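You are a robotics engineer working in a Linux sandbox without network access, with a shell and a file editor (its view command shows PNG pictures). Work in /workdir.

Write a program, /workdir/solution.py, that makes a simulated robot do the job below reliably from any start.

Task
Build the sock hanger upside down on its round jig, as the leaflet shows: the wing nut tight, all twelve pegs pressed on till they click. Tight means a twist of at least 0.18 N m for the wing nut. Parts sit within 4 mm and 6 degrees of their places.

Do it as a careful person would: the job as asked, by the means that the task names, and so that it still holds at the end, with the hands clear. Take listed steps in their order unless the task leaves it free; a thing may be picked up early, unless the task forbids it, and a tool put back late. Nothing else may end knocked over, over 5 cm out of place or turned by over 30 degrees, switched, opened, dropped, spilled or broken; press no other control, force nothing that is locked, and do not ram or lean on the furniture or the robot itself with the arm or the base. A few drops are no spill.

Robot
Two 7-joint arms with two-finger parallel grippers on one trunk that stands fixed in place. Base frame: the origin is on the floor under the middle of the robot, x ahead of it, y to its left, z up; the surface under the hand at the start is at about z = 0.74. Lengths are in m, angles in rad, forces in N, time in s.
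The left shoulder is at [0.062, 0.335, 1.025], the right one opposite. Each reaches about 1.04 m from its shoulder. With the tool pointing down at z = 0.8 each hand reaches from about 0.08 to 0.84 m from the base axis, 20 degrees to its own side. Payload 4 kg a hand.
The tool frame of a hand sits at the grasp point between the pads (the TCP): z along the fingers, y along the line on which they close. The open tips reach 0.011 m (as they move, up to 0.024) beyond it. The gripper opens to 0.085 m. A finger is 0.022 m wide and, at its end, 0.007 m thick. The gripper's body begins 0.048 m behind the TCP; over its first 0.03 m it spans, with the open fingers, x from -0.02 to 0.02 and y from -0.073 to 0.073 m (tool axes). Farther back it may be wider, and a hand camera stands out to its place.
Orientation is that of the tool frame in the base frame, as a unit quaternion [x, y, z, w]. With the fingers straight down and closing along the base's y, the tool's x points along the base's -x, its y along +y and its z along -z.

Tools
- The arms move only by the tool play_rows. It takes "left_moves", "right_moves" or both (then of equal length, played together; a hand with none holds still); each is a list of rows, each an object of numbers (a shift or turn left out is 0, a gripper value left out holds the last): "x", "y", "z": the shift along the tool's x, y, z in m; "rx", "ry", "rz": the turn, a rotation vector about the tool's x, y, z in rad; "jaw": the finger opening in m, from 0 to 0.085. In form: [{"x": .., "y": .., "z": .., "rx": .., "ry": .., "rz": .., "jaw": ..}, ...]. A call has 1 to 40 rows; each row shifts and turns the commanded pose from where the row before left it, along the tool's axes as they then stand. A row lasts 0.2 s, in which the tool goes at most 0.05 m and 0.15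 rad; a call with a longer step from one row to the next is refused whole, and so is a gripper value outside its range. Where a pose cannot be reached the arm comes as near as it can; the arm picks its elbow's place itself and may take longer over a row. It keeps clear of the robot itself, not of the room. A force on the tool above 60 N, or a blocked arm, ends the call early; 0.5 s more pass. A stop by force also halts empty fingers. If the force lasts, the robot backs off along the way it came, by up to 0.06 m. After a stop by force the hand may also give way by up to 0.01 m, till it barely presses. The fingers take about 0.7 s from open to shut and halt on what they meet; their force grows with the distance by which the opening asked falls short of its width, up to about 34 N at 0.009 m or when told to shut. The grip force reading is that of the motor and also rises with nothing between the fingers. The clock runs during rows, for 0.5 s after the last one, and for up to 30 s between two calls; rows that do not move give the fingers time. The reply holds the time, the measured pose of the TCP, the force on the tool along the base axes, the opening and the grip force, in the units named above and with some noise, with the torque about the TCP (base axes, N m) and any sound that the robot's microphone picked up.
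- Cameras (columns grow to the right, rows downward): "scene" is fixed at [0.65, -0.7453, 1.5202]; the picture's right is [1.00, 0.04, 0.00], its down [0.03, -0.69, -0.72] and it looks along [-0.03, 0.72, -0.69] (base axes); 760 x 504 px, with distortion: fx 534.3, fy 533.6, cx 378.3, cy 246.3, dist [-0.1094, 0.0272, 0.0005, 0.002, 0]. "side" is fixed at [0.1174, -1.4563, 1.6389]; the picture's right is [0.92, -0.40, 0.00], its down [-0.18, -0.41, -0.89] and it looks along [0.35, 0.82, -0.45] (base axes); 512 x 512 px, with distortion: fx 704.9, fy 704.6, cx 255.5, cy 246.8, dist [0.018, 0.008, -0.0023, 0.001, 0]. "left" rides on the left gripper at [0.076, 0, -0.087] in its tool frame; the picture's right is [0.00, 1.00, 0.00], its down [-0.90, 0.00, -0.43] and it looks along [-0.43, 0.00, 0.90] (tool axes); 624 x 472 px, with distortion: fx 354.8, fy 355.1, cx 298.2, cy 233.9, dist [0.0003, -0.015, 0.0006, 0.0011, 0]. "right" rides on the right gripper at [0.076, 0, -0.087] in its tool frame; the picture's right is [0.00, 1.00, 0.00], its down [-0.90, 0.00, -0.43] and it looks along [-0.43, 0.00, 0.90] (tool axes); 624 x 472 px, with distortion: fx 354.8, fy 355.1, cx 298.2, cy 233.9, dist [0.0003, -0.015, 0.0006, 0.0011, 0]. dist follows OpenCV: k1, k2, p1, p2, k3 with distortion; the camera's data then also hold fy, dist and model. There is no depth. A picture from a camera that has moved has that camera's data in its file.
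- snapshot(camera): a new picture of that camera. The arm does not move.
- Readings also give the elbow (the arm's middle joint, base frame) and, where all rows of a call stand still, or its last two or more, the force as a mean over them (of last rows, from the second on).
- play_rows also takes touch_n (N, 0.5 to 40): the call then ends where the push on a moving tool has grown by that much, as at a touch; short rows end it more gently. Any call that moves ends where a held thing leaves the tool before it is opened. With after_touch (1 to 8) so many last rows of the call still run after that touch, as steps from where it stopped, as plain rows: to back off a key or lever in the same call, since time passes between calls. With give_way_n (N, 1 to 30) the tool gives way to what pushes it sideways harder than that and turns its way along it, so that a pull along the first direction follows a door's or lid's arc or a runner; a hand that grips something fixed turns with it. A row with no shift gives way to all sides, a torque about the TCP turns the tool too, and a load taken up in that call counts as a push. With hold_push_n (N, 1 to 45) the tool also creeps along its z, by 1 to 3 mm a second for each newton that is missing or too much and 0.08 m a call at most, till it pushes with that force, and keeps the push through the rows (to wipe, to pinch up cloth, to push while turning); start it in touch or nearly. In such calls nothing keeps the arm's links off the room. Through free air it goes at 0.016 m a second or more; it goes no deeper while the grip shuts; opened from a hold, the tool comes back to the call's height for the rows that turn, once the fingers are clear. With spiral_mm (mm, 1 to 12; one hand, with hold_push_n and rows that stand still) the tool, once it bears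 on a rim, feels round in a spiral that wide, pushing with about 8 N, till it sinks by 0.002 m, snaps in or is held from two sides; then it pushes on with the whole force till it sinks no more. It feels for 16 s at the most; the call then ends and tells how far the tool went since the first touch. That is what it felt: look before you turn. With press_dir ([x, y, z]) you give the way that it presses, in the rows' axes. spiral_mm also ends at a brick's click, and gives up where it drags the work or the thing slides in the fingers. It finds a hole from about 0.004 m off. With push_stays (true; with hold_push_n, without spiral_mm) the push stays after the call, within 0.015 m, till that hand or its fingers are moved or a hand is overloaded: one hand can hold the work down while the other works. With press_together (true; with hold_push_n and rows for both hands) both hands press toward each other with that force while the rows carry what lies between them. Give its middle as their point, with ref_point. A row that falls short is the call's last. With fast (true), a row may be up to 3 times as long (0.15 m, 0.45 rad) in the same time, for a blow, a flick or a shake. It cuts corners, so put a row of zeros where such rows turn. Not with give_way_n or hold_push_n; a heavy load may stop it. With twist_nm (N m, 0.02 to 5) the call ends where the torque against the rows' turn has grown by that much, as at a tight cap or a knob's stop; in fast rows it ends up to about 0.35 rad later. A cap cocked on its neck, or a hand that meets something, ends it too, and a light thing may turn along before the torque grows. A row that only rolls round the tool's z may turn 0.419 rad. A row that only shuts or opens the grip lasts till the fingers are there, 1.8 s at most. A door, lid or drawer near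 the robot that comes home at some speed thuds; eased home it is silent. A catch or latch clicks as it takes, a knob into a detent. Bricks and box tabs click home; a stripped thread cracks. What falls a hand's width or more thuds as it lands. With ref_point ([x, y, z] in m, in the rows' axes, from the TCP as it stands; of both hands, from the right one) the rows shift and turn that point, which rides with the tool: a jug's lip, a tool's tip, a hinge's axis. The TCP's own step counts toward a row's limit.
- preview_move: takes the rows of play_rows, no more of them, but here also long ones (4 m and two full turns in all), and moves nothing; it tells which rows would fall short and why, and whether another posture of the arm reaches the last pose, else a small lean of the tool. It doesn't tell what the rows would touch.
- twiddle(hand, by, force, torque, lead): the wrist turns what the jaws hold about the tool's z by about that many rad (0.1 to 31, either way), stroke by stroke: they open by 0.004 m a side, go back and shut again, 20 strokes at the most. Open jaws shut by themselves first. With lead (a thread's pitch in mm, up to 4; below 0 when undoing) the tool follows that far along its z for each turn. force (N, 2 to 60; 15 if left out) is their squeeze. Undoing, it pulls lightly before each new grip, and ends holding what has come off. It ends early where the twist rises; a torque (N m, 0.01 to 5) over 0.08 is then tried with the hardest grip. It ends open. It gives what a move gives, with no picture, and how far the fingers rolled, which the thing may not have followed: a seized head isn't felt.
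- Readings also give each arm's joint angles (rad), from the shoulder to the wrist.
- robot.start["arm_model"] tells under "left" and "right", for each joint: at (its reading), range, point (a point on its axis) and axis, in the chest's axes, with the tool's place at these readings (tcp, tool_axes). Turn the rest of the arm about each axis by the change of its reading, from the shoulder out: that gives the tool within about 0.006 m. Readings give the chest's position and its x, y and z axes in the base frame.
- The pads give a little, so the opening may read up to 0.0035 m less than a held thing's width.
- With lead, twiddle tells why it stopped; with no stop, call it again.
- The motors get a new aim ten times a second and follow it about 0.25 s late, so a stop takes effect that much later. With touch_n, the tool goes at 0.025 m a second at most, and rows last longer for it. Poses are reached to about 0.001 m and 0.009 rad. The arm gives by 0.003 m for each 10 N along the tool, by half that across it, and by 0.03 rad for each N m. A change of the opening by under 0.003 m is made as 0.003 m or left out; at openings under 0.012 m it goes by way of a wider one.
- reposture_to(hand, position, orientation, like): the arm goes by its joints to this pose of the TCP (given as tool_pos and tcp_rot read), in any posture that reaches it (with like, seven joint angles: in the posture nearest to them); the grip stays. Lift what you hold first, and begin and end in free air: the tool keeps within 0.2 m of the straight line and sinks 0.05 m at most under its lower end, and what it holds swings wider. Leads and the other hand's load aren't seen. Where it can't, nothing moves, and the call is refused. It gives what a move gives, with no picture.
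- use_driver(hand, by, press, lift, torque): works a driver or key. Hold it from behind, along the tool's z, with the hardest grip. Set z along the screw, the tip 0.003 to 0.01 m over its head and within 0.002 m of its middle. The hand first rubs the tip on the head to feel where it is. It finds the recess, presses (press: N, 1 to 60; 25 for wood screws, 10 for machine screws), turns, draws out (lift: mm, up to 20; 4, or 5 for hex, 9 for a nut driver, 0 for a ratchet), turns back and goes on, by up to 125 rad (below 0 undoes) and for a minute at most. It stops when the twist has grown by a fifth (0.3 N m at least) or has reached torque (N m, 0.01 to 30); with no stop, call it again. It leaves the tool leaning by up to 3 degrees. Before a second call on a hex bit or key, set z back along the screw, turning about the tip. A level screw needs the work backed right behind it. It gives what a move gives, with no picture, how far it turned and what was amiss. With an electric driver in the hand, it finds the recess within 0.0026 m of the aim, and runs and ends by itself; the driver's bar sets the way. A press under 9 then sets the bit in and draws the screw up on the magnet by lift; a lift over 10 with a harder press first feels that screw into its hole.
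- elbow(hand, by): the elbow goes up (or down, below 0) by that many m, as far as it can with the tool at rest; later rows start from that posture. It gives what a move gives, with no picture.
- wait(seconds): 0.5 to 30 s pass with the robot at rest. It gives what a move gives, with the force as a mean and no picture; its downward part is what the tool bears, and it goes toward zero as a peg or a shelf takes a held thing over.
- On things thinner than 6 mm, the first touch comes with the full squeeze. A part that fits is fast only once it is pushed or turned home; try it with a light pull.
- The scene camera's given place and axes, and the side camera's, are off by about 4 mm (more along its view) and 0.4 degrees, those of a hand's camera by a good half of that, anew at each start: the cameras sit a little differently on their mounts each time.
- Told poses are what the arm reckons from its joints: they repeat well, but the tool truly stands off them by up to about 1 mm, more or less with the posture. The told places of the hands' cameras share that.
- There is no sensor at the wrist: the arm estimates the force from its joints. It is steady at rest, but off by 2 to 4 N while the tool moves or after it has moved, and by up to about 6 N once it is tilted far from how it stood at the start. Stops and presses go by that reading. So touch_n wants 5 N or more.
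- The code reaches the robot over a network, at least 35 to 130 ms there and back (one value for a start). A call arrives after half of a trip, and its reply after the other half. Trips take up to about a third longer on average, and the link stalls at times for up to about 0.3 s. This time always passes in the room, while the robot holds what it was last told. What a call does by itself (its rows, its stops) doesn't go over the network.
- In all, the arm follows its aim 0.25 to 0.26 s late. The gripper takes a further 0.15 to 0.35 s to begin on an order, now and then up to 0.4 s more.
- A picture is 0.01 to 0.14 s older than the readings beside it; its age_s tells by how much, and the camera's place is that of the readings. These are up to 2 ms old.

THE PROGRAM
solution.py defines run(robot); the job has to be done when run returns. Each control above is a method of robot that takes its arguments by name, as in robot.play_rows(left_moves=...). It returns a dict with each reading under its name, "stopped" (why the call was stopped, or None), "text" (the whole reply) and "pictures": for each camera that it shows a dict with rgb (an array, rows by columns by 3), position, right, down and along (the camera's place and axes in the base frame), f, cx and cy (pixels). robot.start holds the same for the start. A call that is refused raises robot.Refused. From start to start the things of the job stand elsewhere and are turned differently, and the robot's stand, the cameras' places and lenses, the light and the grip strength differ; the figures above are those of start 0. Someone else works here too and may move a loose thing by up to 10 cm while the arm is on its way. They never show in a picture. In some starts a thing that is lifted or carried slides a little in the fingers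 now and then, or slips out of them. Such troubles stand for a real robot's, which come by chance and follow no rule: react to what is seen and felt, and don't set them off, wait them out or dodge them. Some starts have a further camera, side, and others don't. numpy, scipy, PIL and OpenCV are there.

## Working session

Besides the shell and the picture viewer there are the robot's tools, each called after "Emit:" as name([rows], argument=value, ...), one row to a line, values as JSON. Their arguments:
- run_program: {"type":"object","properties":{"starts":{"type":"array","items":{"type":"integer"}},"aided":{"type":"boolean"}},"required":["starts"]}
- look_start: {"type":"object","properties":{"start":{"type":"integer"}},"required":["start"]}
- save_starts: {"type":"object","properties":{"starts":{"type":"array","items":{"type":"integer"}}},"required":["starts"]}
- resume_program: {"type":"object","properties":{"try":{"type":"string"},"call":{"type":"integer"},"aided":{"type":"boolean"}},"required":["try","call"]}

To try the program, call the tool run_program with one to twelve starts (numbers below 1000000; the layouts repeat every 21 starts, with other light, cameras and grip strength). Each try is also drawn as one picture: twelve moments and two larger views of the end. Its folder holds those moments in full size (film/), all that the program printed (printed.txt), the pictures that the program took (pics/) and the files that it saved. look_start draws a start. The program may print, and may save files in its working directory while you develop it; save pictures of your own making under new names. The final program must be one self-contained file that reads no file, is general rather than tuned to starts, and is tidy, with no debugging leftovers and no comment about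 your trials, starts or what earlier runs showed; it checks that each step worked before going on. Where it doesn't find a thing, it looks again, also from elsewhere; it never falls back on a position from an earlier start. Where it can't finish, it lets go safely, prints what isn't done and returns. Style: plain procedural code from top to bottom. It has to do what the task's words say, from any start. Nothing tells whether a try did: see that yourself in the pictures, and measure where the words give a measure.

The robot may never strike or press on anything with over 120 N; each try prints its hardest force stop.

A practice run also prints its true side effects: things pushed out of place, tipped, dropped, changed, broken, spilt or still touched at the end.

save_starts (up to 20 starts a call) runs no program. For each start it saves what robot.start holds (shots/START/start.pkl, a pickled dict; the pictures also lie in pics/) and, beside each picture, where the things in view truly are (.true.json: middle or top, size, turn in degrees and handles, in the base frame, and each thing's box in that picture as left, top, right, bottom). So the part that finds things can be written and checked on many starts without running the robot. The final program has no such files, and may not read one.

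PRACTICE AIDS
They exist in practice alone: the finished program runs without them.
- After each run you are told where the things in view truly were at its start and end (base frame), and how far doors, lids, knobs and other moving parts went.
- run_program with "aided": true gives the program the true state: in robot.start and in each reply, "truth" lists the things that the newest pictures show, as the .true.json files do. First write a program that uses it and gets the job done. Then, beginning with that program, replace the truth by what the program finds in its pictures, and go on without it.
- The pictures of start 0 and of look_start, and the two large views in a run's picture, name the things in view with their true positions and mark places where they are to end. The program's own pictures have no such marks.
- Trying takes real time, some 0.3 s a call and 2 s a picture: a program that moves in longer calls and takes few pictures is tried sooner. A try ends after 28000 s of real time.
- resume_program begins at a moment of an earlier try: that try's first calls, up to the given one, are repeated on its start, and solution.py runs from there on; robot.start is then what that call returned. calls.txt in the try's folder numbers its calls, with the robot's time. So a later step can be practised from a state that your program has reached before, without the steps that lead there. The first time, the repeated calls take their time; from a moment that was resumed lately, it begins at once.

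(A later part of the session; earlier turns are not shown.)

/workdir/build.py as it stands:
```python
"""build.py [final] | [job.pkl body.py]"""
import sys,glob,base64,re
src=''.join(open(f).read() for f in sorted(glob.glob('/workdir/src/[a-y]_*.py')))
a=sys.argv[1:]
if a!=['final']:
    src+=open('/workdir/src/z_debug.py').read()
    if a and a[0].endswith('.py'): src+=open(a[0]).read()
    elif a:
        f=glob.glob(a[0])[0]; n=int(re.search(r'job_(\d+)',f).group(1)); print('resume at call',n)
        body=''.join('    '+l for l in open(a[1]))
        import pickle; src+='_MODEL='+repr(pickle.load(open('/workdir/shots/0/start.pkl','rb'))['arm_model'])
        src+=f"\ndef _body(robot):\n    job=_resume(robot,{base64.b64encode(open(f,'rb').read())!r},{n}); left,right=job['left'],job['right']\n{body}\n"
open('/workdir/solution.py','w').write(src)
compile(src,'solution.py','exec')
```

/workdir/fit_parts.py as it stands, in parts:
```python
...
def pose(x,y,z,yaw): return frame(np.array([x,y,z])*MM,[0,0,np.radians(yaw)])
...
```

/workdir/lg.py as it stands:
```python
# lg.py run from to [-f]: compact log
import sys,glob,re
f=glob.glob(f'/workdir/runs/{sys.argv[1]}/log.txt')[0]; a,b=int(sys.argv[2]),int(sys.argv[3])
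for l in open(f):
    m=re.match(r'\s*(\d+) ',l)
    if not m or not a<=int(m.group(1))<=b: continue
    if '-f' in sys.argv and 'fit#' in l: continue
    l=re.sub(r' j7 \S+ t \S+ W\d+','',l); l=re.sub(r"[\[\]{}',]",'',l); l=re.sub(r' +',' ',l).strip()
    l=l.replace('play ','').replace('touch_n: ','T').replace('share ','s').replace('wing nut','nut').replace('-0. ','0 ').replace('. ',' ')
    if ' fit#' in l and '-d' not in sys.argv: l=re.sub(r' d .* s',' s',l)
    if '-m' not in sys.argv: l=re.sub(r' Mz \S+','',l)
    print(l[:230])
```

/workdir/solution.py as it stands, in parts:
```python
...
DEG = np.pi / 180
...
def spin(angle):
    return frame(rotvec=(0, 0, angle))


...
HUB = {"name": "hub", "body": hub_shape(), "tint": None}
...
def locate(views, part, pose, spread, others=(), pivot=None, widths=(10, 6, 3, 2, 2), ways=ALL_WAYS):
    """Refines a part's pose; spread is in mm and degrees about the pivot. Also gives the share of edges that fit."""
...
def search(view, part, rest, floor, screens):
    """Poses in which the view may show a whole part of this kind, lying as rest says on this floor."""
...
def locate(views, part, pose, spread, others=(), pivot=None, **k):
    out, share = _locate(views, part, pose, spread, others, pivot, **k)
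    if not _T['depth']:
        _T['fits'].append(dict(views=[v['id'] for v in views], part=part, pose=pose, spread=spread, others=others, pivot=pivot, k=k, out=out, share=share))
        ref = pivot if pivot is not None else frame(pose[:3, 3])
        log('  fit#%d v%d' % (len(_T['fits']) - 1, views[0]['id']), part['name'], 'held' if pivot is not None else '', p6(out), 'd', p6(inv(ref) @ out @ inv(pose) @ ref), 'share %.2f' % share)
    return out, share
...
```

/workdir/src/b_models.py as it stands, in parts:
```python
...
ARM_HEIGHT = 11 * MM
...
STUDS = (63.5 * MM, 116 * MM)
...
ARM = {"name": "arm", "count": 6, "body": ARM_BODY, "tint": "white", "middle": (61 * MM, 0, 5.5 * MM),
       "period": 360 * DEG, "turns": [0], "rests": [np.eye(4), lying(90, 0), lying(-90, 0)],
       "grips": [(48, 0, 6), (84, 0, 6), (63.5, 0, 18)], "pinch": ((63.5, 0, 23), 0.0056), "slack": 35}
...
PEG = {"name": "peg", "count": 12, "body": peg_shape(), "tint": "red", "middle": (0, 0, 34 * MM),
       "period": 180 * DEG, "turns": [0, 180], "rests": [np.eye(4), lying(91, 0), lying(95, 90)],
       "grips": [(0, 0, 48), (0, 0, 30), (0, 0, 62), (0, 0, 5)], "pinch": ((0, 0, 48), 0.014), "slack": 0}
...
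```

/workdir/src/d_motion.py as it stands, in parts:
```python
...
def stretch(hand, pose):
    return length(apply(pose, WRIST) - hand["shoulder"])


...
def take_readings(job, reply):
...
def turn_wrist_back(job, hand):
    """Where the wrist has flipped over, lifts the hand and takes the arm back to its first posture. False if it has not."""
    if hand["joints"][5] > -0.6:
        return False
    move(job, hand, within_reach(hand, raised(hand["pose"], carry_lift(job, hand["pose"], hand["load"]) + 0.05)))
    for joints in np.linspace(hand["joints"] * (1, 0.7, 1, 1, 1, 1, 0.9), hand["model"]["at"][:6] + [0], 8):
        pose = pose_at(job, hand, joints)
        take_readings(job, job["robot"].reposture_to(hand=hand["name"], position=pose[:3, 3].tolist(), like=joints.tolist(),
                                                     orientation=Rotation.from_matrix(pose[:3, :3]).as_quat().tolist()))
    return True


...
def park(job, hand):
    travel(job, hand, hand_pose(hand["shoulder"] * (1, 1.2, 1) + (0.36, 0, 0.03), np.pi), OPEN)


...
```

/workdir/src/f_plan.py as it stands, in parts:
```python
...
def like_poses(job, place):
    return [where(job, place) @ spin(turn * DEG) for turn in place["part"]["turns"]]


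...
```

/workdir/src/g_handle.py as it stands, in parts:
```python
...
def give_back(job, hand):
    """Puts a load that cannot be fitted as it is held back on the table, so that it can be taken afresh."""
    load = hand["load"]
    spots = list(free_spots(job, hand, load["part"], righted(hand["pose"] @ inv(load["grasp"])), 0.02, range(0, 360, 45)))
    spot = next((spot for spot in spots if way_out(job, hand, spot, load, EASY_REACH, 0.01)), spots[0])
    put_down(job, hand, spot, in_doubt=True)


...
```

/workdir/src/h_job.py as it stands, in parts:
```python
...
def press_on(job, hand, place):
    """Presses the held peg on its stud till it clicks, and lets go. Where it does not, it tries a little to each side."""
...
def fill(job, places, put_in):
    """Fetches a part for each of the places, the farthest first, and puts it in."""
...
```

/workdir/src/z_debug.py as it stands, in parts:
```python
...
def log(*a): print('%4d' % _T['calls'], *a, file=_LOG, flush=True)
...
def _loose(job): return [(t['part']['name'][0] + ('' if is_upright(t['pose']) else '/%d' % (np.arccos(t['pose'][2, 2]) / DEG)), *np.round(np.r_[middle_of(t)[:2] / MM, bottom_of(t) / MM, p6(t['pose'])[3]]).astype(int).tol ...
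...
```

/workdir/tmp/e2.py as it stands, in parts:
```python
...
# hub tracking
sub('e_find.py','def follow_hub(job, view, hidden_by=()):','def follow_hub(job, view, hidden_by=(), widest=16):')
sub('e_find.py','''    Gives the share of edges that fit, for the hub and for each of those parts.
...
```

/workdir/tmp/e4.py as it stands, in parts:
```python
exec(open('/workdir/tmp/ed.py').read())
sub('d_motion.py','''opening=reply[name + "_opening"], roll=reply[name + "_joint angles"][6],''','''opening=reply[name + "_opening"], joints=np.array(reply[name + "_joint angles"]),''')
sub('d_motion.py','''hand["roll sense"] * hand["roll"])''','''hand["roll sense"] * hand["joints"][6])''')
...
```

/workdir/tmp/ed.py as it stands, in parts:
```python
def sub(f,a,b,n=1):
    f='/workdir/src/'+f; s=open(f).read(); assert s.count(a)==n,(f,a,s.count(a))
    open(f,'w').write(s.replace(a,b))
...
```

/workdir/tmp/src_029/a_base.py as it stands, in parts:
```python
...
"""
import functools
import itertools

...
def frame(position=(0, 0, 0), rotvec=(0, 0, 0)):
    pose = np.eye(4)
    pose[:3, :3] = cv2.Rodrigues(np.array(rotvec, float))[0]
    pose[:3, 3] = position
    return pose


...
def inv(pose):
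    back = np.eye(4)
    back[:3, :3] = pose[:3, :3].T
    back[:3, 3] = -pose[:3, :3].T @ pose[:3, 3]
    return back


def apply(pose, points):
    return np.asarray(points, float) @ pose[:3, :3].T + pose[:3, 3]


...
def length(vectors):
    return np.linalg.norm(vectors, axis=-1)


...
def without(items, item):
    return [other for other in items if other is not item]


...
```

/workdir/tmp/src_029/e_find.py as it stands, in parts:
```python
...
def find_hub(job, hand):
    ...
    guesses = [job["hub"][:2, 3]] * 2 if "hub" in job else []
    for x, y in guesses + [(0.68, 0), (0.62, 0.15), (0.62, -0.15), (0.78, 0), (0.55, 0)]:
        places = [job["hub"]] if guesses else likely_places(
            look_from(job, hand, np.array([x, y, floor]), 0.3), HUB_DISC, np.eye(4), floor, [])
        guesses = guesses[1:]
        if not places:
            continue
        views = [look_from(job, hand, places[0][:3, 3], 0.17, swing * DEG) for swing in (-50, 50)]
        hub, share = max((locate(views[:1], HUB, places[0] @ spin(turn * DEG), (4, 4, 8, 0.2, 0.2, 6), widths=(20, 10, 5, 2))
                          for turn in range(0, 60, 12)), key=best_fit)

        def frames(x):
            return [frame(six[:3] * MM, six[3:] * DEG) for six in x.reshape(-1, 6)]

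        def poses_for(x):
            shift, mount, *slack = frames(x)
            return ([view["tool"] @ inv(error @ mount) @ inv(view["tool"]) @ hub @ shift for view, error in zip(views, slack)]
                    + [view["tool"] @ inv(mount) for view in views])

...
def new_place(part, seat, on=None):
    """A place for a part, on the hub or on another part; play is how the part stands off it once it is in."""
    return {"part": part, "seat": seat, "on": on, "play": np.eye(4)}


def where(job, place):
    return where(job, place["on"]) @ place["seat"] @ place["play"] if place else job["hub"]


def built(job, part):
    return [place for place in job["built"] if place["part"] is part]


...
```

```bash
cd /workdir && python lg.py 030_start53 900 945 | cut -c1-220 | head -70; cat > tmp/body.py <<'E'
hand = right
log('start', robot.start['right_joint angles'], 'built', len(job['built']), _loose(job))
pegs = built(job, PEG)
places = [new_place(PEG, frame((STUDS[1], 0, ARM_HEIGHT)), arm) for arm in built(job, ARM) if sum(p['on'] is arm for p in pegs) < 2]
log('places', len(places))
places.sort(key=lambda place: -length(apply(where(job, place), PEG["middle"]) - hand["shoulder"]))
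place = places[0]
easiest = min(like_poses(job, place), key=lambda pose: stretch(hand, pose @ hand["load"]["grasp"]))
place["seat"] = inv(where(job, place["on"])) @ easiest
if press_on(job, hand, place):
    job['built'].append(place); places = without(places, place)
elif hand['load']:
    give_back(job, hand)
log('joints', hand['joints'])
if places: fill(job, places, press_on)
park(job, hand)
log('joints', hand['joints'], len(job['built']))
E
python build.py 'runs/030_start53/job_0925_fetch.pkl' tmp/body.py
```

```text
900 r 3 733.6 -409.3 777.3 -138.1 -59.9 -0.1 F 0.8 -1.0 2.1 w 29.9
900 > note_loss peg
900 > hunt right peg
901 r 16 662.8 -477.4 917.6 174.8 -22 -25.3 F -2.4 0.5 1.4 w 85.2
903 r 9 724.3 -392.5 952.6 174.6 -5.2 -0.1 F -2.2 -1.2 0.3 w 85.2
905 r 9 679.5 -297.2 918.6 174.7 -22 25.1 F -2.1 -3.6 1.1 w 85.2
906 scan v227 peg True missing 0 W3729
906 loose (p/90 769 -186 740 -48 0.76) (p/91 745 -316 740 -104 0.9) (p/90 745 -394 740 -55 0.75)
906 > pick_up right peg
907 r 21 722.2 -228.8 799.8 -138 -45 -0.3 F 1.9 -1.9 3.0 w 29.6
908 fit#164 v230 peg 794.5 -162.9 747.1 -47.7 0 91 s0.57
909 r 3 730.4 -221.1 789.7 -138 -45.1 -0.2 F -1.3 -3.7 2.8 w 29.6
910 r 3 746.9 -206.3 767.4 -137.6 -44.9 0.3 F -0.8 -1.8 2.2 w 29.6 T14
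911 r 3 748.6 -205.1 765.5 -137.6 -44.9 -0.3 F 0.2 -0.3 2.8 w 29.6
912 r 1 748.6 -205.1 765.6 -137.6 -44.9 -0.3 F 0.2 -0.3 2.9 w 16.8
913 r 5 749.4 -204 783.2 -137.5 -45 0.4 F -0.2 -1.9 2.2 w 16.8
913 > put_down right peg
914 r 26 705 -267.1 838.4 -2.7 46 0.3 F 0.5 -1.4 1.0 w 16.8
915 r 3 704.5 -268.7 817.1 -2.9 45.8 -0.1 F -1.0 -2.7 3.5 w 16.8
916 r 3 705.7 -268 801.6 -2.7 46.2 0.3 F -0.7 -0.7 6.9 w 16.8 T14
916 > let_go right
917 r 1 704.9 -267.4 800.4 -2.7 46.2 0.3 F -1.6 0.7 3.5 w 30.4
918 r 3 683.3 -266.4 821.5 -2.7 46.2 0.1 F 0.8 -1.6 1.6 w 30.4
918 > pick_up right peg
919 r 25 724 -285 857.1 -92.9 -15 -0.2 F -1.5 0.1 1.7 w 27.2
920 fit#165 v231 peg 725 -267.1 740.3 88.7 0 0 s0.85
921 r 3 724.4 -280 842.9 -91.2 -15 -0.1 F -1.3 1.6 0.0 w 27.2
922 r 3 725.2 -271.5 812.8 -91.2 -14.9 -0.1 F -2.3 -0.6 1.1 w 27.2 T14
923 r 3 725.1 -270.3 808.9 -91.5 -15.3 0.3 F -2.2 -1.6 1.4 w 27.2
924 r 1 725.1 -270.4 808.9 -91.5 -15.3 0.3 F -2.2 -1.6 1.4 w 12.1
925 r 5 724.1 -270.4 827 -91.1 -15 0 F -0.6 -1.7 -1.1 w 12.1
925 > press_on right peg
925 > line_up right peg
926 r 22 724.5 -270.2 844.4 155.2 -13.5 1.4 F -1.8 -2.7 0.1 w 12.1 right hand out of reach approached as far as the arm can: row 20 (row 20: joint 7 at its end (1 is at the shoulder); short by 0.0 m and 0.122 rad)
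927 r 15 723.8 -268.7 858.4 155.2 -13.5 1.4 F -1.3 -0.9 0.8 w 12.1 right hand out of reach approached as far as the arm can: row 1 (row 1: joint 7 at its end (1 is at the shoulder); short by 0.031 m and 0.0 rad)
928 fit#166 v232 peg held 724.7 -270.8 790 -25 1.8 -1.4 s0.94
928 hub v232 684.1 1.3 26.5 -0.3 -0.2 -0.4 0.3 -1.4 -0.5 s 00000000
928 lined False 381.1 -43.8 9.1
928 > give_back right
928 > put_down right peg
929 r 4 732.8 -268.3 844 155.3 -14.6 0.5 F -3.6 -1.2 2.6 w 12.1 right hand out of reach approached as far as the arm can: row 2 (row 2: joint 7 at its end (1 is at the shoulder); short by 0.008 m and 0.017 rad)
930 r 3 736.3 -266.1 834.1 155.3 -14.7 0.2 F -2.2 -0.5 2.8 w 12.1 right hand out of reach approached as far as the arm can: row 1 (row 1: joint 7 at its end (1 is at the shoulder); short by 0.011 m and 0.017 rad)
931 r 3 740.9 -266.9 811.1 155.2 -15.3 -0.1 F -4.2 -2.5 8.9 w 12.1 T14
931 > let_go right
932 r 1 740.9 -266.9 811.1 155.2 -15.3 -0.1 F -2.8 -2.6 3.2 w 28.1
933 r 3 733.5 -263.5 835.4 155.2 -15.3 -0.1 F -2.4 -2.0 1.0 w 27.5
933 > note_loss peg
933 > look_over right
934 r 15 733.2 -263.8 852.7 155.1 -15.5 0 F -1.1 -2.9 2.9 w 84.8 right hand out of reach approached as far as the arm can: row 1 (row 1: joint 7 at its end (1 is at the shoulder); short by 0.017 m and 0.0 rad)
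935 hub v233 684.1 1.3 26.5 -0.3 -0.2 -0.4 0.3 -1.4 -0.5 s 00000000
936 r 23 732.9 -263.8 864.6 155.1 -15.5 0 F -1.2 0.3 1.9 w 84.8 right hand out of reach approached as far as the arm can: row 1 (row 1: joint 7 at its end (1 is at the shoulder); short by 0.03 m and 0.0 rad)
937 hub v234 684.1 1.3 26.5 -0.3 -0.2 -0.4 0.3 -1.4 -0.5 s 00000000
938 r 14 732.1 -262.1 876.4 155.5 -15.5 0 F -1.2 -1.1 2.4 w 84.8 right hand out of reach approached as far as the arm can: row 1 (row 1: joint 7 at its end (1 is at the shoulder); short by 0.024 m and 0.0 rad)
939 hub v235 684.1 1.3 26.5 -0.3 -0.2 -0.4 0.3 -1.4 -0.5 s 00000000
940 r 14 731.6 -260.6 887.6 156.1 -15.5 0 F -2.1 -1.2 0.6 w 84.8 right hand out of reach approached as far as the arm can: row 1 (row 1: joint 7 at its end (1 is at the shoulder); short by 0.019 m and 0.0 rad)
941 hub v236 684.2 1.9 26.7 -0.3 -0.2 -0.4 0.3 -1.4 -0.3 s 00000070
942 r 29 731.7 -259.4 899.2 156.6 -15.5 0 F -3.4 -0.2 1.3 w 84.8 right hand out of reach approached as far as the arm can: row 1 (row 1: joint 7 at its end (1 is at the shoulder); short by 0.013 m and 0.017 rad)
943 hub v237 684.3 1.8 26.7 -0.3 -0.2 -0.4 0.3 -1.4 -0.3 s 00000070
944 r 14 731.1 -257.6 908.6 156.6 -15.5 0 F -3.0 -1.4 2.1 w 84.8 right hand out of reach approached as far as the arm can: row 1 (row 1: joint 7 at its end (1 is at the shoulder); short by 0.029 m and 0.0 rad)
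resume at call 925
```

Emit:
resume_program(try="030_start53", call=925)

```text
start 53: the program ran to its end; ended at 2478 s after 125 calls; force stops 0; side effects: none; picture: runs/032_start53/film.png
truly, at the start (base frame, m): hanger arm middle [0.524, 0.251, 0.75], turned 83.0 degrees; hanger arm middle [0.579, 0.256, 0.75], turned 96.0 degrees; hanger arm middle [0.636, 0.216, 0.75], turned 85.0 degrees; hanger arm middle [0.684, 0.273, 0.75], turned 92.0 degrees; hanger arm middle [0.726, 0.254, 0.75], turned 82.0 degrees; hanger arm middle [0.836, 0.307, 0.75], turned 55.0 degrees; hub cover middle [0.783, -0.205, 0.744], turned -118.0 degrees; hanger peg middle [0.555, -0.218, 0.784], turned -90.0 degrees; hanger peg middle [0.555, -0.266, 0.784], turned -90.0 degrees; hanger peg middle [0.555, -0.314, 0.784], turned -90.0 degrees; hanger peg middle [0.555, -0.362, 0.784], turned -90.0 degrees; hanger peg middle [0.61, -0.218, 0.784], turned -90.0 degrees; hanger peg middle [0.61, -0.266, 0.784], turned -90.0 degrees; hanger peg middle [0.61, -0.314, 0.784], turned -90.0 degrees; hanger peg middle [0.61, -0.362, 0.784], turned -90.0 degrees; hanger peg middle [0.665, -0.218, 0.784], turned -90.0 degrees
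truly, at the end (base frame, m): hanger arm middle [0.753, -0.044, 0.833], turned -33.0 degrees; hanger arm middle [0.617, 0.046, 0.833], turned 146.0 degrees; hanger arm middle [0.69, 0.083, 0.833], turned 86.0 degrees; hanger arm middle [0.759, 0.037, 0.833], turned 26.0 degrees; hanger arm middle [0.612, -0.036, 0.833], turned -153.0 degrees; hanger arm middle [0.68, -0.081, 0.833], turned -94.0 degrees; hub cover middle [0.685, 0.001, 0.838], turned -62.0 degrees; hanger peg middle [0.676, -0.135, 0.868], turned 86.0 degrees; hanger peg middle [0.615, 0.048, 0.868], turned 146.0 degrees; hanger peg middle [0.563, -0.06, 0.868], turned 26.0 degrees; hanger peg middle [0.799, -0.074, 0.868], turned -34.0 degrees; hanger peg middle [0.69, 0.084, 0.868], turned -93.0 degrees; hanger peg middle [0.755, -0.045, 0.868], turned -34.0 degrees; hanger peg middle [0.61, -0.037, 0.868], turned -153.0 degrees; hanger peg middle [0.693, 0.136, 0.868], turned -93.0 degrees; hanger peg middle [0.76, 0.038, 0.868], turned 26.0 degrees
loss 963; loss 981;
```

```bash
cd /workdir && grep -v "fit#\|hub v" runs/032_start53/log.txt | cut -c1-230 | head -120
```

```text
 925 start [0.278, 1.175, 0.949, 0.874, 2.037, -1.508, -1.154] built 17 [('p/91', 745, -316, 740, -104, 0.9), ('p/90', 745, -394, 740, -55, 0.75)]
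 925 places 3
 925 > press_on right peg
 925 > line_up right peg
 926     play r 22 [ 723.9 -270.3  844.5  155.   -13.4    1.4] F [-1.9, -2.4, -0.5] Mz 0.1 w 12.1 j7 -3.063 t 2208.3 W1695 q1.8/1.6/-1.6   ['right hand out of reach, approached as far as the arm can: row 20 (row 20: joint 7 at its
 927     play r 7 [ 723.2 -269.1  857.8  155.   -13.4    1.5] F [-1.8, -0.9, 1.0] Mz -0.01 w 12.1 j7 -3.068 t 2209.1 W1696 q1.8/1.7/-1.6   ['right hand out of reach, approached as far as the arm can: row 1 (row 1: joint 7 at its e
 928     repo r 0 [ 738.7 -257.7 1101.5  166.   -28.5  -14. ] F [-0.7, 1.7, 1.5] Mz -0.33 w 12.1 j7 -2.759 t 2211.1 W1698 q1.8/1.6/-1.6 {'hand': 'right', 'position': [0.7384636353321286, -0.25764266747959047, 1.100902203488366], '
 929     repo r 0 [ 846.3 -271.1 1124.1  171.2  -50.1  -20.8] F [-1.8, -1.1, 3.0] Mz -0.29 w 12.1 j7 -2.37 t 2213.2 W1700 q1.4/1.5/-1.1 {'hand': 'right', 'position': [0.8456899986436353, -0.2711990718383721, 1.1232990258057778], '
 930     repo r 0 [ 910.1 -318.9 1158.3  163.1  -68.2  -24.7] F [0.2, -1.7, 4.1] Mz -0.04 w 12.1 j7 -1.948 t 2215.2 W1702 q1.0/1.3/-0.7 {'hand': 'right', 'position': [0.9099087345820654, -0.31805923862561886, 1.1579864245390492], 
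 931     repo r 0 [ 923.3 -383.4 1159.5  152.   -74.   -22.6] F [0.5, -2.9, 1.8] Mz 0.21 w 12.1 j7 -1.501 t 2217.3 W1704 q0.6/1.1/-0.3 {'hand': 'right', 'position': [0.9235606569078687, -0.3832263498330719, 1.159745928070848], 'li
 932     repo r 0 [ 886.9 -416.8 1114.4  159.1  -66.1   -3.1] F [-0.3, -3.8, 4.9] Mz 0.37 w 12.1 j7 -1.127 t 2219.4 W1706 q0.3/0.8/0.1 {'hand': 'right', 'position': [0.8873250844543024, -0.4169261943848957, 1.1144535291185402], 'l
 933     repo r 0 [ 803.8 -382.3 1054.5  168.9  -46.7    8.9] F [-1.7, -3.9, 3.8] Mz 0.35 w 12.1 j7 -0.784 t 2221.4 W1708 q-0.0/0.7/0.6 {'hand': 'right', 'position': [0.8040714865496528, -0.38271973647153756, 1.0542281094097121], 
 934     repo r 0 [ 673.5 -294.3 1027.3 -175.5  -21.2    9.5] F [-2.3, -0.9, 1.6] Mz -0.12 w 12.1 j7 -0.375 t 2223.4 W1709 q-0.4/0.5/1.0 {'hand': 'right', 'position': [0.6736859837728542, -0.29428913587336236, 1.0276808841413576],
 935     repo r 0 [ 502.  -209.3 1059.4 -148.8   -0.    -0.1] F [0.7, 0.0, 0.7] Mz -0.25 w 12.1 j7 0.017 t 2225.5 W1711 q-0.7/0.3/1.4 {'hand': 'right', 'position': [0.5014840724647672, -0.20869009486648799, 1.058899930816207], 'li
 936     play r 13 [ 723.8 -270.   977.9  146.2  -15.3    0.2] F [-0.9, -0.6, 1.9] Mz -0.06 w 12.1 j7 -0.937 t 2228.7 W1714 q-0.3/0.4/1.3   
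 937     play r 13 [567.9  79.5 979.6 146.2 -14.7  -0. ] F [-1.8, -1.5, 2.3] Mz 0.06 w 12.1 j7 -1.494 t 2231.9 W1717 q-0.3/0.5/1.5   
 939     play r 7 [568.1  78.8 921.6 146.1 -15.3  -0.2] F [-1.2, -1.0, 1.5] Mz -0.05 w 12.1 j7 -1.566 t 2234.5 W1722 q-0.3/0.5/1.3   
 940   lined True [ 0.3 19.2  0.1]
 941     play r 7 [568.1  79.4 911.  146.  -15.3  -0.3] F [-5.3, -1.4, 13.9] Mz 0.0 w 12.1 j7 -1.576 t 2237.3 W1733 q-0.3/0.5/1.3   
 942     play r 4 [567.7  79.5 910.5 145.8 -15.9  -0.8] F [-3.5, -1.4, 18.3] Mz 0.02 w 12.1 j7 -1.588 t 2238.6 W1737 q-0.3/0.5/1.3   
 943     play r 4 [568.1  79.9 909.2 145.8 -15.6  -0.4] F [-4.2, -0.4, 22.4] Mz -0.06 w 12.1 j7 -1.583 t 2240.0 W1742 q-0.3/0.5/1.3   
 944     play r 4 [568.4  79.9 908.7 146.  -15.5  -0.4] F [-3.2, -2.6, 26.5] Mz 0.01 w 12.1 j7 -1.578 t 2241.4 W1747 q-0.3/0.5/1.3   
 945     play r 4 [568.7  79.6 904.7 145.8 -15.2  -0.5] F [-0.2, -2.3, 28.1] Mz 0.03 w 12.1 j7 -1.581 t 2242.8 W1751 q-0.3/0.5/1.3   ['heard: snap']
 946     play r 5 [568.6  79.3 904.9 145.7 -15.   -0.4] F [-2.5, 0.7, 1.5] Mz -0.03 w 12.1 j7 -1.58 t 2244.4 W1757 q-0.3/0.5/1.3   
 946   pressed [1.2 2.5 0.6] 2.5 heard: snap
 946 > let_go right
 947     play r 1 [568.6  79.3 904.8 145.7 -15.   -0.4] F [-2.6, 0.6, 1.2] Mz -0.06 w 28.1 j7 -1.58 t 2245.6 W1759 q-0.3/0.5/1.3   
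 948     play r 3 [561.6  83.7 934.2 145.7 -15.1  -0.5] F [-3.9, -2.5, 1.8] Mz 0.12 w 28.1 j7 -1.566 t 2246.7 W1760 q-0.3/0.5/1.4   
 948 > is_in_place right peg
 949   in place True
 949 joints [ 0.7  0.9 -0.3  0.9  0.5  1.4 -1.6]
 949 > fill
 949 > fetch right
 949 > pick_up right peg 
 950     play r 18 [ 684.1 -301.6  800.2  166.   -45.2    0.1] F [-1.1, -1.4, 2.3] Mz 0.0 w 30.8 j7 -2.644 t 2252.9 W1765 q-0.2/2.3/0.6   
 952     play r 3 [ 694.3 -303.8  789.9  166.2  -44.8   -0.1] F [-2.1, -1.8, 2.6] Mz 0.14 w 30.8 j7 -2.637 t 2254.4 W1766 q-0.2/2.3/0.5   
 953     play r 3 [ 715.3 -309.3  767.1  165.7  -44.8   -0.1] F [-0.9, -2.0, 5.7] Mz 0.18 w 30.8 j7 -2.648 t 2256.6 W1767 q-0.1/2.4/0.5 {'touch_n': 14}  
 954     play r 3 [ 719.1 -309.5  765.6  166.5  -45.3    0.2] F [-1.4, -2.5, 5.5] Mz 0.15 w 30.8 j7 -2.648 t 2257.8 W1768 q-0.1/2.4/0.5   
 955     play r 1 [ 719.1 -309.5  765.7  166.5  -45.3    0.2] F [-1.4, -2.5, 5.8] Mz 0.15 w 16.8 j7 -2.648 t 2259.0 W1769 q-0.1/2.4/0.5   
 956     play r 5 [ 718.2 -310.   782.8  165.7  -44.9   -0.1] F [-1.0, -2.4, 2.6] Mz 0.04 w 16.8 j7 -2.606 t 2260.6 W1770 q-0.1/2.3/0.5   
 956 > put_down right peg
 957     play r 26 [ 708.1 -328.5  836.8   30.8   46.1    0.3] F [0.8, -0.5, 3.6] Mz -0.04 w 16.8 j7 -3.061 t 2266.4 W1776 q-2.7/2.3/1.8   
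 958     play r 3 [ 709.9 -329.9  817.6   31.2   45.9   -0. ] F [0.0, -1.0, 1.9] Mz -0.03 w 16.8 j7 -3.06 t 2267.7 W1777 q-2.6/2.3/1.7   
 959     play r 3 [ 709.9 -329.8  817.6   31.2   45.9   -0. ] F [-0.1, -1.0, 1.9] Mz -0.02 w 16.8 j7 -3.06 t 2268.5 W1777 q-2.6/2.3/1.7 {'touch_n': 14}  ['right hand out of reach, approached as far as the arm can: row 1 (row 1: jo
 959 > let_go right
 960     play r 1 [ 709.9 -329.8  817.6   31.2   45.9   -0. ] F [0.0, -1.0, 2.0] Mz -0.02 w 30.4 j7 -3.06 t 2269.7 W1778 q-2.6/2.3/1.7   
 961     play r 3 [ 690.9 -340.6  837.7   31.4   45.8   -0. ] F [1.9, -1.2, 2.8] Mz 0.1 w 30.4 j7 -3.061 t 2270.9 W1779 q-2.7/2.3/1.8   
 961 > pick_up right peg 
 962     play r 25 [ 716.5 -304.9  857.7  121.   -15.    -0. ] F [-2.9, -0.1, 0.4] Mz 0.07 w 27.5 j7 -1.763 t 2276.5 W1782 q-1.5/1.6/1.7   
 963 > note_loss peg
 963 > hunt right peg
 964     play r 24 [ 716.8 -429.6  919.1 -139.   -22.   -25. ] F [-1.1, 0.4, 1.5] Mz -0.19 w 85.2 j7 0.887 t 2282.2 W1786 q-1.8/1.2/1.9   
 966     play r 9 [ 710.8 -332.7  952.6 -138.7   -5.2   -0. ] F [-1.7, -1.3, 0.5] Mz -0.05 w 85.2 j7 0.234 t 2284.7 W1788 q-1.7/1.4/1.8   
 968     play r 9 [ 609.8 -298.8  918.4 -139.2  -21.8   25. ] F [-1.7, -1.8, 3.5] Mz 0.1 w 85.2 j7 -0.705 t 2287.3 W1790 q-1.7/1.8/1.5   
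 969   scan v5 peg True missing 0 W1811
 969 loose [('p/90', 745, -394, 740, -55, 0.75), ('p/82', 713, -357, 741, -44, 0.65)]
 969 > pick_up right peg 
 970     play r 33 [ 721.3 -347.   816.4   30.8   15.2   -0.1] F [-0.4, 0.2, 1.7] Mz -0.14 w 36.0 j7 -3.06 t 2317.3 W1827 q-1.0/0.9/1.0   
 972     play r 3 [ 723.9 -344.5  801.7   30.9   15.1    0.1] F [-0.8, -1.9, 1.3] Mz 0.0 w 36.0 j7 -3.032 t 2318.7 W1829 q-0.9/0.9/0.9   
 973     play r 3 [ 730.3 -341.2  772.    30.8   15.     0. ] F [-2.2, -0.5, 2.8] Mz 0.03 w 36.0 j7 -2.993 t 2320.9 W1830 q-0.8/0.8/0.9 {'touch_n': 14}  
 974     play r 3 [ 731.7 -339.7  768.2   31.3   14.9    0.1] F [-2.2, 0.4, 1.2] Mz -0.05 w 36.0 j7 -2.969 t 2322.1 W1831 q-0.8/0.8/0.9   
 975     play r 1 [ 731.7 -339.6  768.3   31.4   15.     0.1] F [-2.2, 0.5, 1.4] Mz -0.08 w 21.6 j7 -2.969 t 2323.5 W1832 q-0.8/0.8/0.9   
 976     play r 5 [ 731.2 -340.2  786.    31.3   14.9    0.1] F [-1.6, -0.2, 0.2] Mz -0.04 w 21.6 j7 -2.906 t 2325.1 W1833 q-0.7/0.7/0.9   
 976 > put_down right peg
 977     play r 5 [ 765.1 -300.9  803.1   30.8   15.2   -0.4] F [-1.8, -1.8, 0.5] Mz 0.02 w 21.6 j7 -2.897 t 2326.7 W1835 q-0.7/0.6/0.9   
 978     play r 3 [ 764.7 -301.1  781.7   30.7   15.1    0.2] F [-1.8, -0.2, 1.5] Mz -0.01 w 21.6 j7 -2.892 t 2327.8 W1836 q-0.6/0.6/0.9   
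 979     play r 3 [ 765.3 -301.5  768.3   30.7   15.1    0.2] F [-3.7, -0.5, 8.0] Mz 0.02 w 21.6 j7 -2.89 t 2329.5 W1837 q-0.6/0.6/0.9 {'touch_n': 14}  
 979 > let_go right
 980     play r 1 [ 765.3 -301.5  768.2   30.7   15.1    0.2] F [-2.1, -0.3, 4.4] Mz 0.01 w 36.0 j7 -2.89 t 2331.3 W1839 q-0.6/0.6/0.9   
 981     play r 3 [ 758.6 -304.9  794.7   31.4   14.8   -0.3] F [-2.0, -0.5, 1.7] Mz 0.03 w 36.0 j7 -2.88 t 2332.4 W1839 q-0.6/0.6/0.9   
 981 > note_loss peg
 981 > hunt right peg
 982     play r 35 [ 717.9 -423.8  918.5 -139.6  -22.1  -25.3] F [-2.0, -0.1, 0.0] Mz -0.24 w 85.2 j7 0.927 t 2340.0 W1843 q-1.1/0.5/1.8   
 984     play r 9 [ 730.9 -332.1  952.8 -139.    -5.1    0.1] F [-1.1, -1.8, 0.4] Mz -0.07 w 85.2 j7 0.433 t 2342.5 W1845 q-1.0/0.8/1.6   
 986     play r 9 [ 629.4 -299.5  918.7 -138.9  -22.    24.8] F [-0.9, -3.0, 1.2] Mz 0.04 w 85.2 j7 -0.569 t 2345.2 W1847 q-0.7/1.3/0.6   
 987   scan v9 peg True missing 0 W1868
 987 loose [('p/90', 745, -394, 740, -55, 0.75), ('p/90', 742, -317, 740, -47, 0.88)]
 987 > pick_up right peg 
 988     play r 13 [ 695.6 -360.6  799.4 -137.4  -44.9   -0.2] F [-1.3, -0.9, 1.4] Mz -0.03 w 29.9 j7 0.471 t 2368.9 W1879 q-1.1/0.9/0.4   
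 990     play r 3 [ 703.  -353.3  790.1 -136.9  -45.4    0.4] F [-1.9, -1.8, 2.5] Mz -0.14 w 29.9 j7 0.466 t 2370.4 W1881 q-1.1/0.9/0.4   
 991     play r 3 [ 719.7 -337.9  767.4 -137.3  -44.9   -0.1] F [-0.8, -3.1, 2.5] Mz 0.14 w 29.9 j7 0.433 t 2372.6 W1882 q-1.1/1.0/0.4 {'touch_n': 14}  
 992     play r 3 [ 721.4 -336.1  765.1 -137.3  -44.9   -0.1] F [-1.2, -2.3, 2.5] Mz 0.03 w 29.9 j7 0.431 t 2373.8 W1883 q-1.1/1.0/0.4   
 993     play r 1 [ 721.4 -336.1  765.1 -137.3  -44.9   -0.1] F [-1.2, -2.3, 2.6] Mz 0.03 w 16.8 j7 0.431 t 2375.2 W1884 q-1.1/1.0/0.4   
 994     play r 5 [ 722.3 -336.1  783.5 -136.4  -44.9    0.5] F [-0.3, -2.4, 1.7] Mz -0.12 w 16.8 j7 0.442 t 2376.7 W1885 q-1.1/1.0/0.4   
 994 > put_down right peg
 995     play r 26 [ 724.1 -337.5  837.1   88.1   46.1   -0.1] F [1.5, -1.4, -0.9] Mz 0.18 w 16.8 j7 -1.381 t 2382.6 W1890 q-0.8/0.0/1.4   
 996     play r 3 [ 723.9 -337.9  817.3   87.5   46.1   -0.2] F [1.1, 2.2, -0.6] Mz 0.06 w 16.8 j7 -1.365 t 2383.8 W1891 q-0.8/0.0/1.4   
 997     play r 3 [ 724.4 -337.3  801.3   88.2   46.2   -0.3] F [-0.3, 0.0, 1.2] Mz -0.17 w 16.8 j7 -1.342 t 2385.4 W1893 q-0.8/0.0/1.4 {'touch_n': 14}  
 997 > let_go right
 998     play r 1 [ 724.4 -337.   800.1   87.9   45.8    0.2] F [0.1, -0.4, -0.6] Mz -0.02 w 30.4 j7 -1.347 t 2386.6 W1893 q-0.8/0.0/1.4   
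 999     play r 3 [ 723.4 -358.9  821.5   87.9   45.8    0.2] F [-1.9, -0.2, 0.7] Mz -0.26 w 30.4 j7 -1.346 t 2387.8 W1894 q-0.8/0.0/1.5   
 999 > pick_up right peg 
1000     play r 25 [ 708.5 -318.8  857.2  177.8  -15.1   -0.1] F [-3.8, -2.9, 2.7] Mz 0.08 w 27.5 j7 -0.579 t 2393.5 W1897 q-0.8/0.8/0.9   
1002     play r 3 [ 712.6 -317.   842.3  177.8  -15.1   -0.1] F [-2.7, -1.2, 3.0] Mz -0.05 w 27.5 j7 -0.588 t 2394.9 W1898 q-0.7/0.8/0.9   
1003     play r 3 [ 720.4 -317.4  812.8  178.3  -14.9   -0.1] F [-0.5, -1.2, 2.9] Mz 0.13 w 27.5 j7 -0.588 t 2397.1 W1899 q-0.7/0.8/0.9 {'touch_n': 14}  
1004     play r 3 [ 720.8 -317.7  809.2  178.3  -15.1   -0.1] F [-0.8, -2.3, 1.9] Mz 0.1 w 27.5 j7 -0.59 t 2398.3 W1900 q-0.7/0.8/0.9   
1005     play r 1 [ 720.8 -317.8  809.3  178.3  -15.1   -0.1] F [-1.0, -2.4, 1.8] Mz 0.09 w 12.1 j7 -0.59 t 2399.7 W1901 q-0.7/0.8/0.9   
1006     play r 5 [ 721.9 -316.8  827.8  178.3  -15.1   -0.1] F [0.3, -3.0, 1.8] Mz -0.07 w 12.1 j7 -0.571 t 2401.2 W1903 q-0.7/0.8/0.9   
1006 > press_on right peg
1006 > line_up right peg
1007     play r 17 [ 725.1 -317.   844.6  -92.9  -14.6    0. ] F [-0.9, -0.9, 0.9] Mz -0.16 w 12.1 j7 1.236 t 2405.3 W1907 q-1.1/0.8/1.4   
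1008     play r 10 [ 677.2 -140.3  942.8  -93.   -15.2   -0.2] F [-3.0, -0.1, 0.7] Mz -0.19 w 12.1 j7 0.909 t 2407.8 W1911 q-1.2/0.7/1.4   
1010     play r 5 [ 675.1 -139.4  921.7  -94.2  -15.1   -0.1] F [-0.6, -0.9, 1.9] Mz 0.0 w 12.1 j7 0.867 t 2410.2 W1920 q-1.2/0.8/1.4   
1011   lined True [ 0.1 19.2  0.2]
1012     play r 7 [ 675.5 -138.9  908.6  -94.   -15.2    0. ] F [-3.2, -1.6, 11.2] Mz 0.1 w 12.1 j7 0.864 t 2412.9 W1931 q-1.2/0.8/1.4   
1013     play r 4 [ 675.1 -139.   907.1  -93.9  -15.3    0.5] F [-2.1, -1.3, 15.1] Mz -0.02 w 12.1 j7 0.859 t 2414.3 W1936 q-1.2/0.8/1.3   
1014     play r 4 [ 675.1 -138.7  903.   -94.1  -15.2    0.2] F [-1.8, 0.3, 14.8] Mz -0.15 w 12.1 j7 0.859 t 2415.7 W1940 q-1.2/0.8/1.3   ['heard: snap']
1015     play r 4 [ 674.7 -138.5  903.1  -94.1  -15.1    0.4] F [-1.4, -0.3, 3.1] Mz 0.01 w 12.1 j7 0.855 t 2417.1 W1945 q-1.2/0.8/1.3   
1015   pressed [0.6 0.5 0.6] 0.5 heard: snap
1015 > let_go right
1016     play r 1 [ 674.6 -138.6  902.5  -94.1  -15.1    0.4] F [-1.2, -0.7, 0.4] Mz 0.05 w 27.5 j7 0.855 t 2418.2 W1947 q-1.2/0.8/1.3   
1017     play r 3 [ 673.8 -146.6  932.   -94.1  -15.2    0.3] F [-0.4, 0.0, 0.3] Mz 0.0 w 27.5 j7 0.876 t 2419.4 W1948 q-1.2/0.7/1.4   
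1017 > is_in_place right peg
1018   in place True
1018 > fetch right
1018 > pick_up right peg 
1019     play r 20 [ 685.9 -435.5  790.2 -145.1  -54.9   -0.2] F [-1.2, -2.5, 3.9] Mz 0.09 w 30.8 j7 0.686 t 2425.6 W1953 q-1.1/0.8/0.2   
1021     play r 3 [ 696.4 -429.   782.2 -145.2  -55.3   -0.3] F [-0.2, -2.7, 3.0] Mz 0.15 w 30.8 j7 0.689 t 2427.1 W1955 q-1.1/0.8/0.2   
1022     play r 3 [ 716.7 -413.9  765.7 -145.   -55.    -0. ] F [0.1, -2.7, 4.0] Mz 0.18 w 30.8 j7 0.674 t 2429.3 W1956 q-1.1/0.8/0.2 {'touch_n': 14}  
1023     play r 3 [ 720.8 -411.9  762.5 -145.   -55.    -0. ] F [-0.7, -2.2, 3.8] Mz 0.1 w 30.8 j7 0.674 t 2430.5 W1957 q-1.1/0.8/0.2   
```

View /workdir/runs/032_start53/film.png

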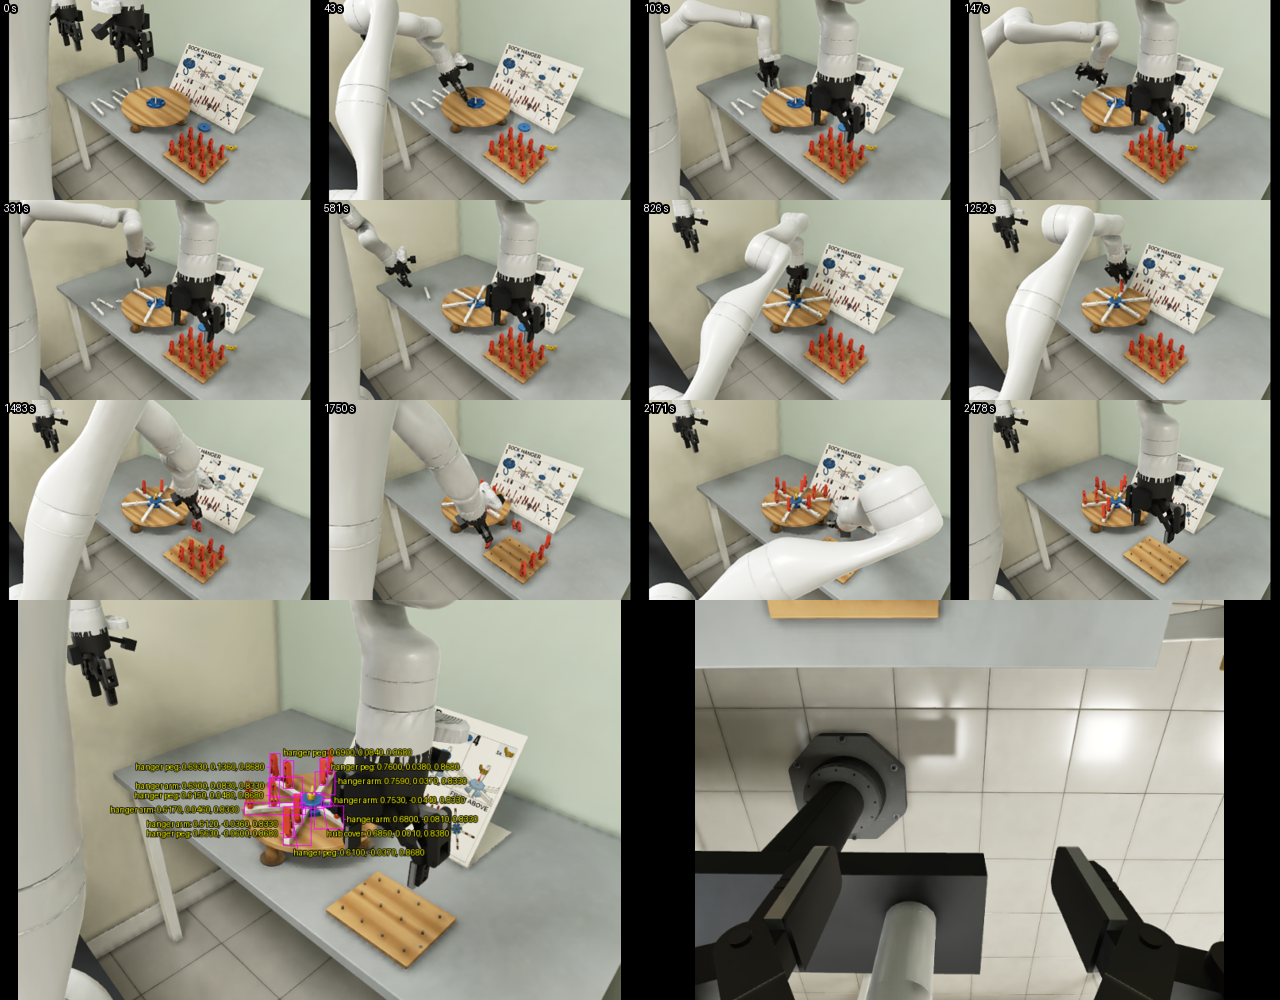

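```bash
cd /workdir && cp -r src tmp/src_032 && cat > tmp/e5.py <<'E'
exec(open('/workdir/tmp/ed.py').read())
sub('a_base.py', "import functools\n", "import contextlib\nimport functools\n")
sub('d_motion.py', '''        take_readings(job, job["robot"].reposture_to(hand=hand["name"], position=pose[:3, 3].tolist(), like=joints.tolist(),
                                                     orientation=Rotation.from_matrix(pose[:3, :3]).as_quat().tolist()))
''', '''        with contextlib.suppress(job["robot"].Refused):
            take_readings(job, job["robot"].reposture_to(hand=hand["name"], position=pose[:3, 3].tolist(), like=joints.tolist(),
                                                         orientation=Rotation.from_matrix(pose[:3, :3]).as_quat().tolist()))
''')
E
python tmp/e5.py && python build.py final && python - <<'E'
import ast,re,collections
s=open('/workdir/solution.py').read(); t=ast.parse(s)
names=[n.name for n in t.body if isinstance(n,(ast.FunctionDef,ast.ClassDef))]
for n in t.body:
    if isinstance(n,ast.Assign):
        for x in ast.walk(n.targets[0]):
            if isinstance(x,ast.Name): names.append(x.id)
use=collections.Counter(x.id for x in ast.walk(t) if isinstance(x,ast.Name) and isinstance(x.ctx,ast.Load))
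print('unused',[n for n in names if not use[n]])
for f in ast.walk(t):
    if isinstance(f,ast.FunctionDef):
        loads={x.id for x in ast.walk(f) if isinstance(x,ast.Name) and isinstance(x.ctx,ast.Load)}
        st={x.id for x in ast.walk(f) if isinstance(x,ast.Name) and isinstance(x.ctx,ast.Store)}|{a.arg for a in f.args.args}
        if st-loads-{'_'}: print(f.name,st-loads-{'_'})
print(len(s.splitlines()),max(map(len,s.splitlines())))
print([l for l in s.splitlines() if re.search(r'open\(|pickle|truth|debug',l)])
E
tail -12 runs/032_start53/log.txt | cut -c1-200
```

```text
unused ['run']
find_hub {'share'}
1594 143
[]
1045     play r 4 [ 559.5  -60.9  903.2 -153.8  -15.7    0.1] F [1.1, -1.1, 20.9] Mz 0.01 w 12.1 j7 -0.545 t 2470.4 W2015 q-0.7/0.6/0.8   ['heard: snap']
1046     play r 4 [ 559.4  -61.2  903.4 -153.9  -15.5    0. ] F [-0.9, -0.4, 4.1] Mz -0.05 w 12.1 j7 -0.538 t 2471.8 W2020 q-0.7/0.6/0.8   
1046   pressed [0.5 2.  0.5] 2.0 heard: snap
1046 > let_go right
1047     play r 1 [ 560.   -61.9  902.8 -153.9  -15.5    0. ] F [-0.7, -0.9, 3.3] Mz -0.1 w 27.5 j7 -0.536 t 2472.9 W2023 q-0.7/0.6/0.8   
1048     play r 3 [ 552.5  -65.5  932.2 -153.9  -15.6   -0. ] F [-1.0, -0.6, 1.7] Mz -0.19 w 27.5 j7 -0.503 t 2474.1 W2024 q-0.7/0.6/0.9   
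1048 > is_in_place right peg
1049   hub v21 [684.9   1.7  27.2] [-1.  -0.5 -1.1 -0.3 -1.7 -0.7] s 80990093
1049   fit#15 v21 peg  [563.5 -60.  834.   26.6  -0.9  -0.5] d [ 0.9  0.1  0.1 -0.1 -1.   0. ] share 0.99
1049   in place True
1050     play r 14 [ 419.6 -395.5 1053.6 -179.7   -0.    -0.1] F [-3.5, -1.2, 0.3] Mz -0.06 w 84.8 j7 0.021 t 2478.3 W2028 q-0.8/0.2/1.3   
1050 joints [-0.8  0.2 -0.8  1.7  0.2  1.3  0. ] 20
```

```bash
cd /workdir && cat > tmp/e6.py <<'E'
exec(open('/workdir/tmp/ed.py').read())
sub('e_find.py', '''        hub, share = max((locate(views[:1], HUB, places[0] @ spin(turn * DEG), (4, 4, 8, 0.2, 0.2, 6), widths=(20, 10, 5, 2))
                          for turn in range(0, 60, 12)), key=best_fit)
''', '''        hub, _ = max((locate(views[:1], HUB, places[0] @ spin(turn * DEG), (4, 4, 8, 0.2, 0.2, 6), widths=(20, 10, 5, 2))
                      for turn in range(0, 60, 12)), key=best_fit)
''')
E
python tmp/e6.py && python build.py final && md5sum solution.py && python -c "import solution" && sed -n 470,480p runs/030_start53/calls.txt | cut -c1-250; cat tmp/t40.py; cat sm.py; df -h /workdir | tail -1
```

```text
ab749be414f7c4567cf44a42bd2acce1  solution.py
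470 1164.4 s play_rows
471 1166.4 s play_rows
472 1168.2 s play_rows
473 1169.6 s play_rows
474 1173.0 s play_rows
475 1173.0 s snapshot
476 1178.8 s play_rows
477 1178.9 s snapshot
478 1181.8 s play_rows
479 1182.6 s play_rows
480 1182.7 s snapshot
import sys,glob,re,numpy as np
for f in sorted(sum((glob.glob(f'/workdir/runs/{a}*/log.txt') for a in sys.argv[1:]),[])):
    L=open(f).read().split('\n'); i1=[i for i,l in enumerate(L) if '> straighten' in l]; i0=max(i for i,l in enumerate(L[:i1[0]]) if '> let_go' in l)
    out=[]; tail=False; j=0; hz=float(re.findall(r'hub \[\s*\S+\s+\S+\s+(\S+)',''.join(L))[-1]); nud=0
    for l in L[i0:i1[-1]]:
        if '> straighten' in l: out.append('|S|')
        m=re.search(r'wing nut\s+\[\s*(\S+)\s+(\S+)\s+(\S+).*share (\S+)',l)
        if m: z=float(m.group(3))-hz-20.2
        m=re.search(r'play r (\d+) \[(.*?)\].* Mz (\S+) w (\S+) j7 (\S+)',l)
        if not m: continue
        if 'twist_nm' in l:
            tail='stopped' in l
            if tail: out.append('STOP(z%.1f %.2f) '%(z,float(m.group(5))-j)+m.group(3))
            else: out.append('.')
        elif tail and float(m.group(4))<25 and abs(float(m.group(5))-j)>0.02: out.append('%s(%.2f)'%(m.group(3),float(m.group(5))-j))
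        else: tail=False
        j=float(m.group(5))
    print(f.split('/')[-2][4:],' '.join(out).replace('. ','.'))
# sm.py RUN: one-paragraph summary per start
import sys,glob,re,numpy as np
for f in sorted(sum((glob.glob(f'/workdir/runs/{a}*/log.txt') for a in sys.argv[1:]),[])):
    L=open(f).read().split('\n'); ev=[]; npress=0; snaps=0; ok=0; skew=''; last=''; W=''; pre=''
    for i,l in enumerate(L):
        c=l[:4].strip()
        if re.search(r'> (pick_up|put_down|line_up|press_on|drag|let_go)',l): last=l.split('> ')[1].replace(' right','').replace(' left','')
        if '> note_loss' in l: ev.append(f'LOSS@{c}({last})')
        if ' DROP ' in l: ev.append(f'DROP@{c}:'+l.split()[2])
        if '> give_back' in l: ev.append(f'back@{c}')
        if '> put_down' in l: ev.append(f'put@{c}:{l.split()[-1]}')
        if '> drag' in l: ev.append(f'drag@{c}')
        if 'lined False' in l: ev.append(f'unlined@{c}')
        if 'in place False' in l: ev.append(f'NOTIN@{c}')
        if 'in place True' in l: ok+=1
        if ' scan ' in l and 'True' in l and not (ev and ev[-1].startswith('hunt')): ev.append(f'hunt@{c}')
        if 'pressed' in l:
            npress+=1; snaps+='snap' in l
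            if 'snap' not in l: ev.append(f'nosnap@{c}:'+l.split(']')[1].strip())
        if 'heard' in l and 'snap' not in l and 'play' in l: ev.append(f'heard@{c}:'+l.split('heard')[1][:16].strip(":' ]"))
        if 'above 60' in l or 'blocked' in l: ev.append(f'STOP@{c}')
        if 'Traceback' in l: ev.append('CRASH '+L[-3][:100]+L[-2][:100])
        if ' hub v' in l: skew=l.split('] [')[1].split(']')[0]
        if '> straighten' in l: pre=skew
        if '> fill' in l and pre and '>' not in pre: pre+=' > '+skew
        m=re.search(r' W(\d+)',l); W=m.group(1) if m else W
    print(f.split('/')[-2],f'W{W} ok{ok} snaps{snaps}/{npress} skew',re.sub(' +',' ',pre),'|',' '.join(ev[:40]))
/dev/vda        252G   20G   62G  25% /
```

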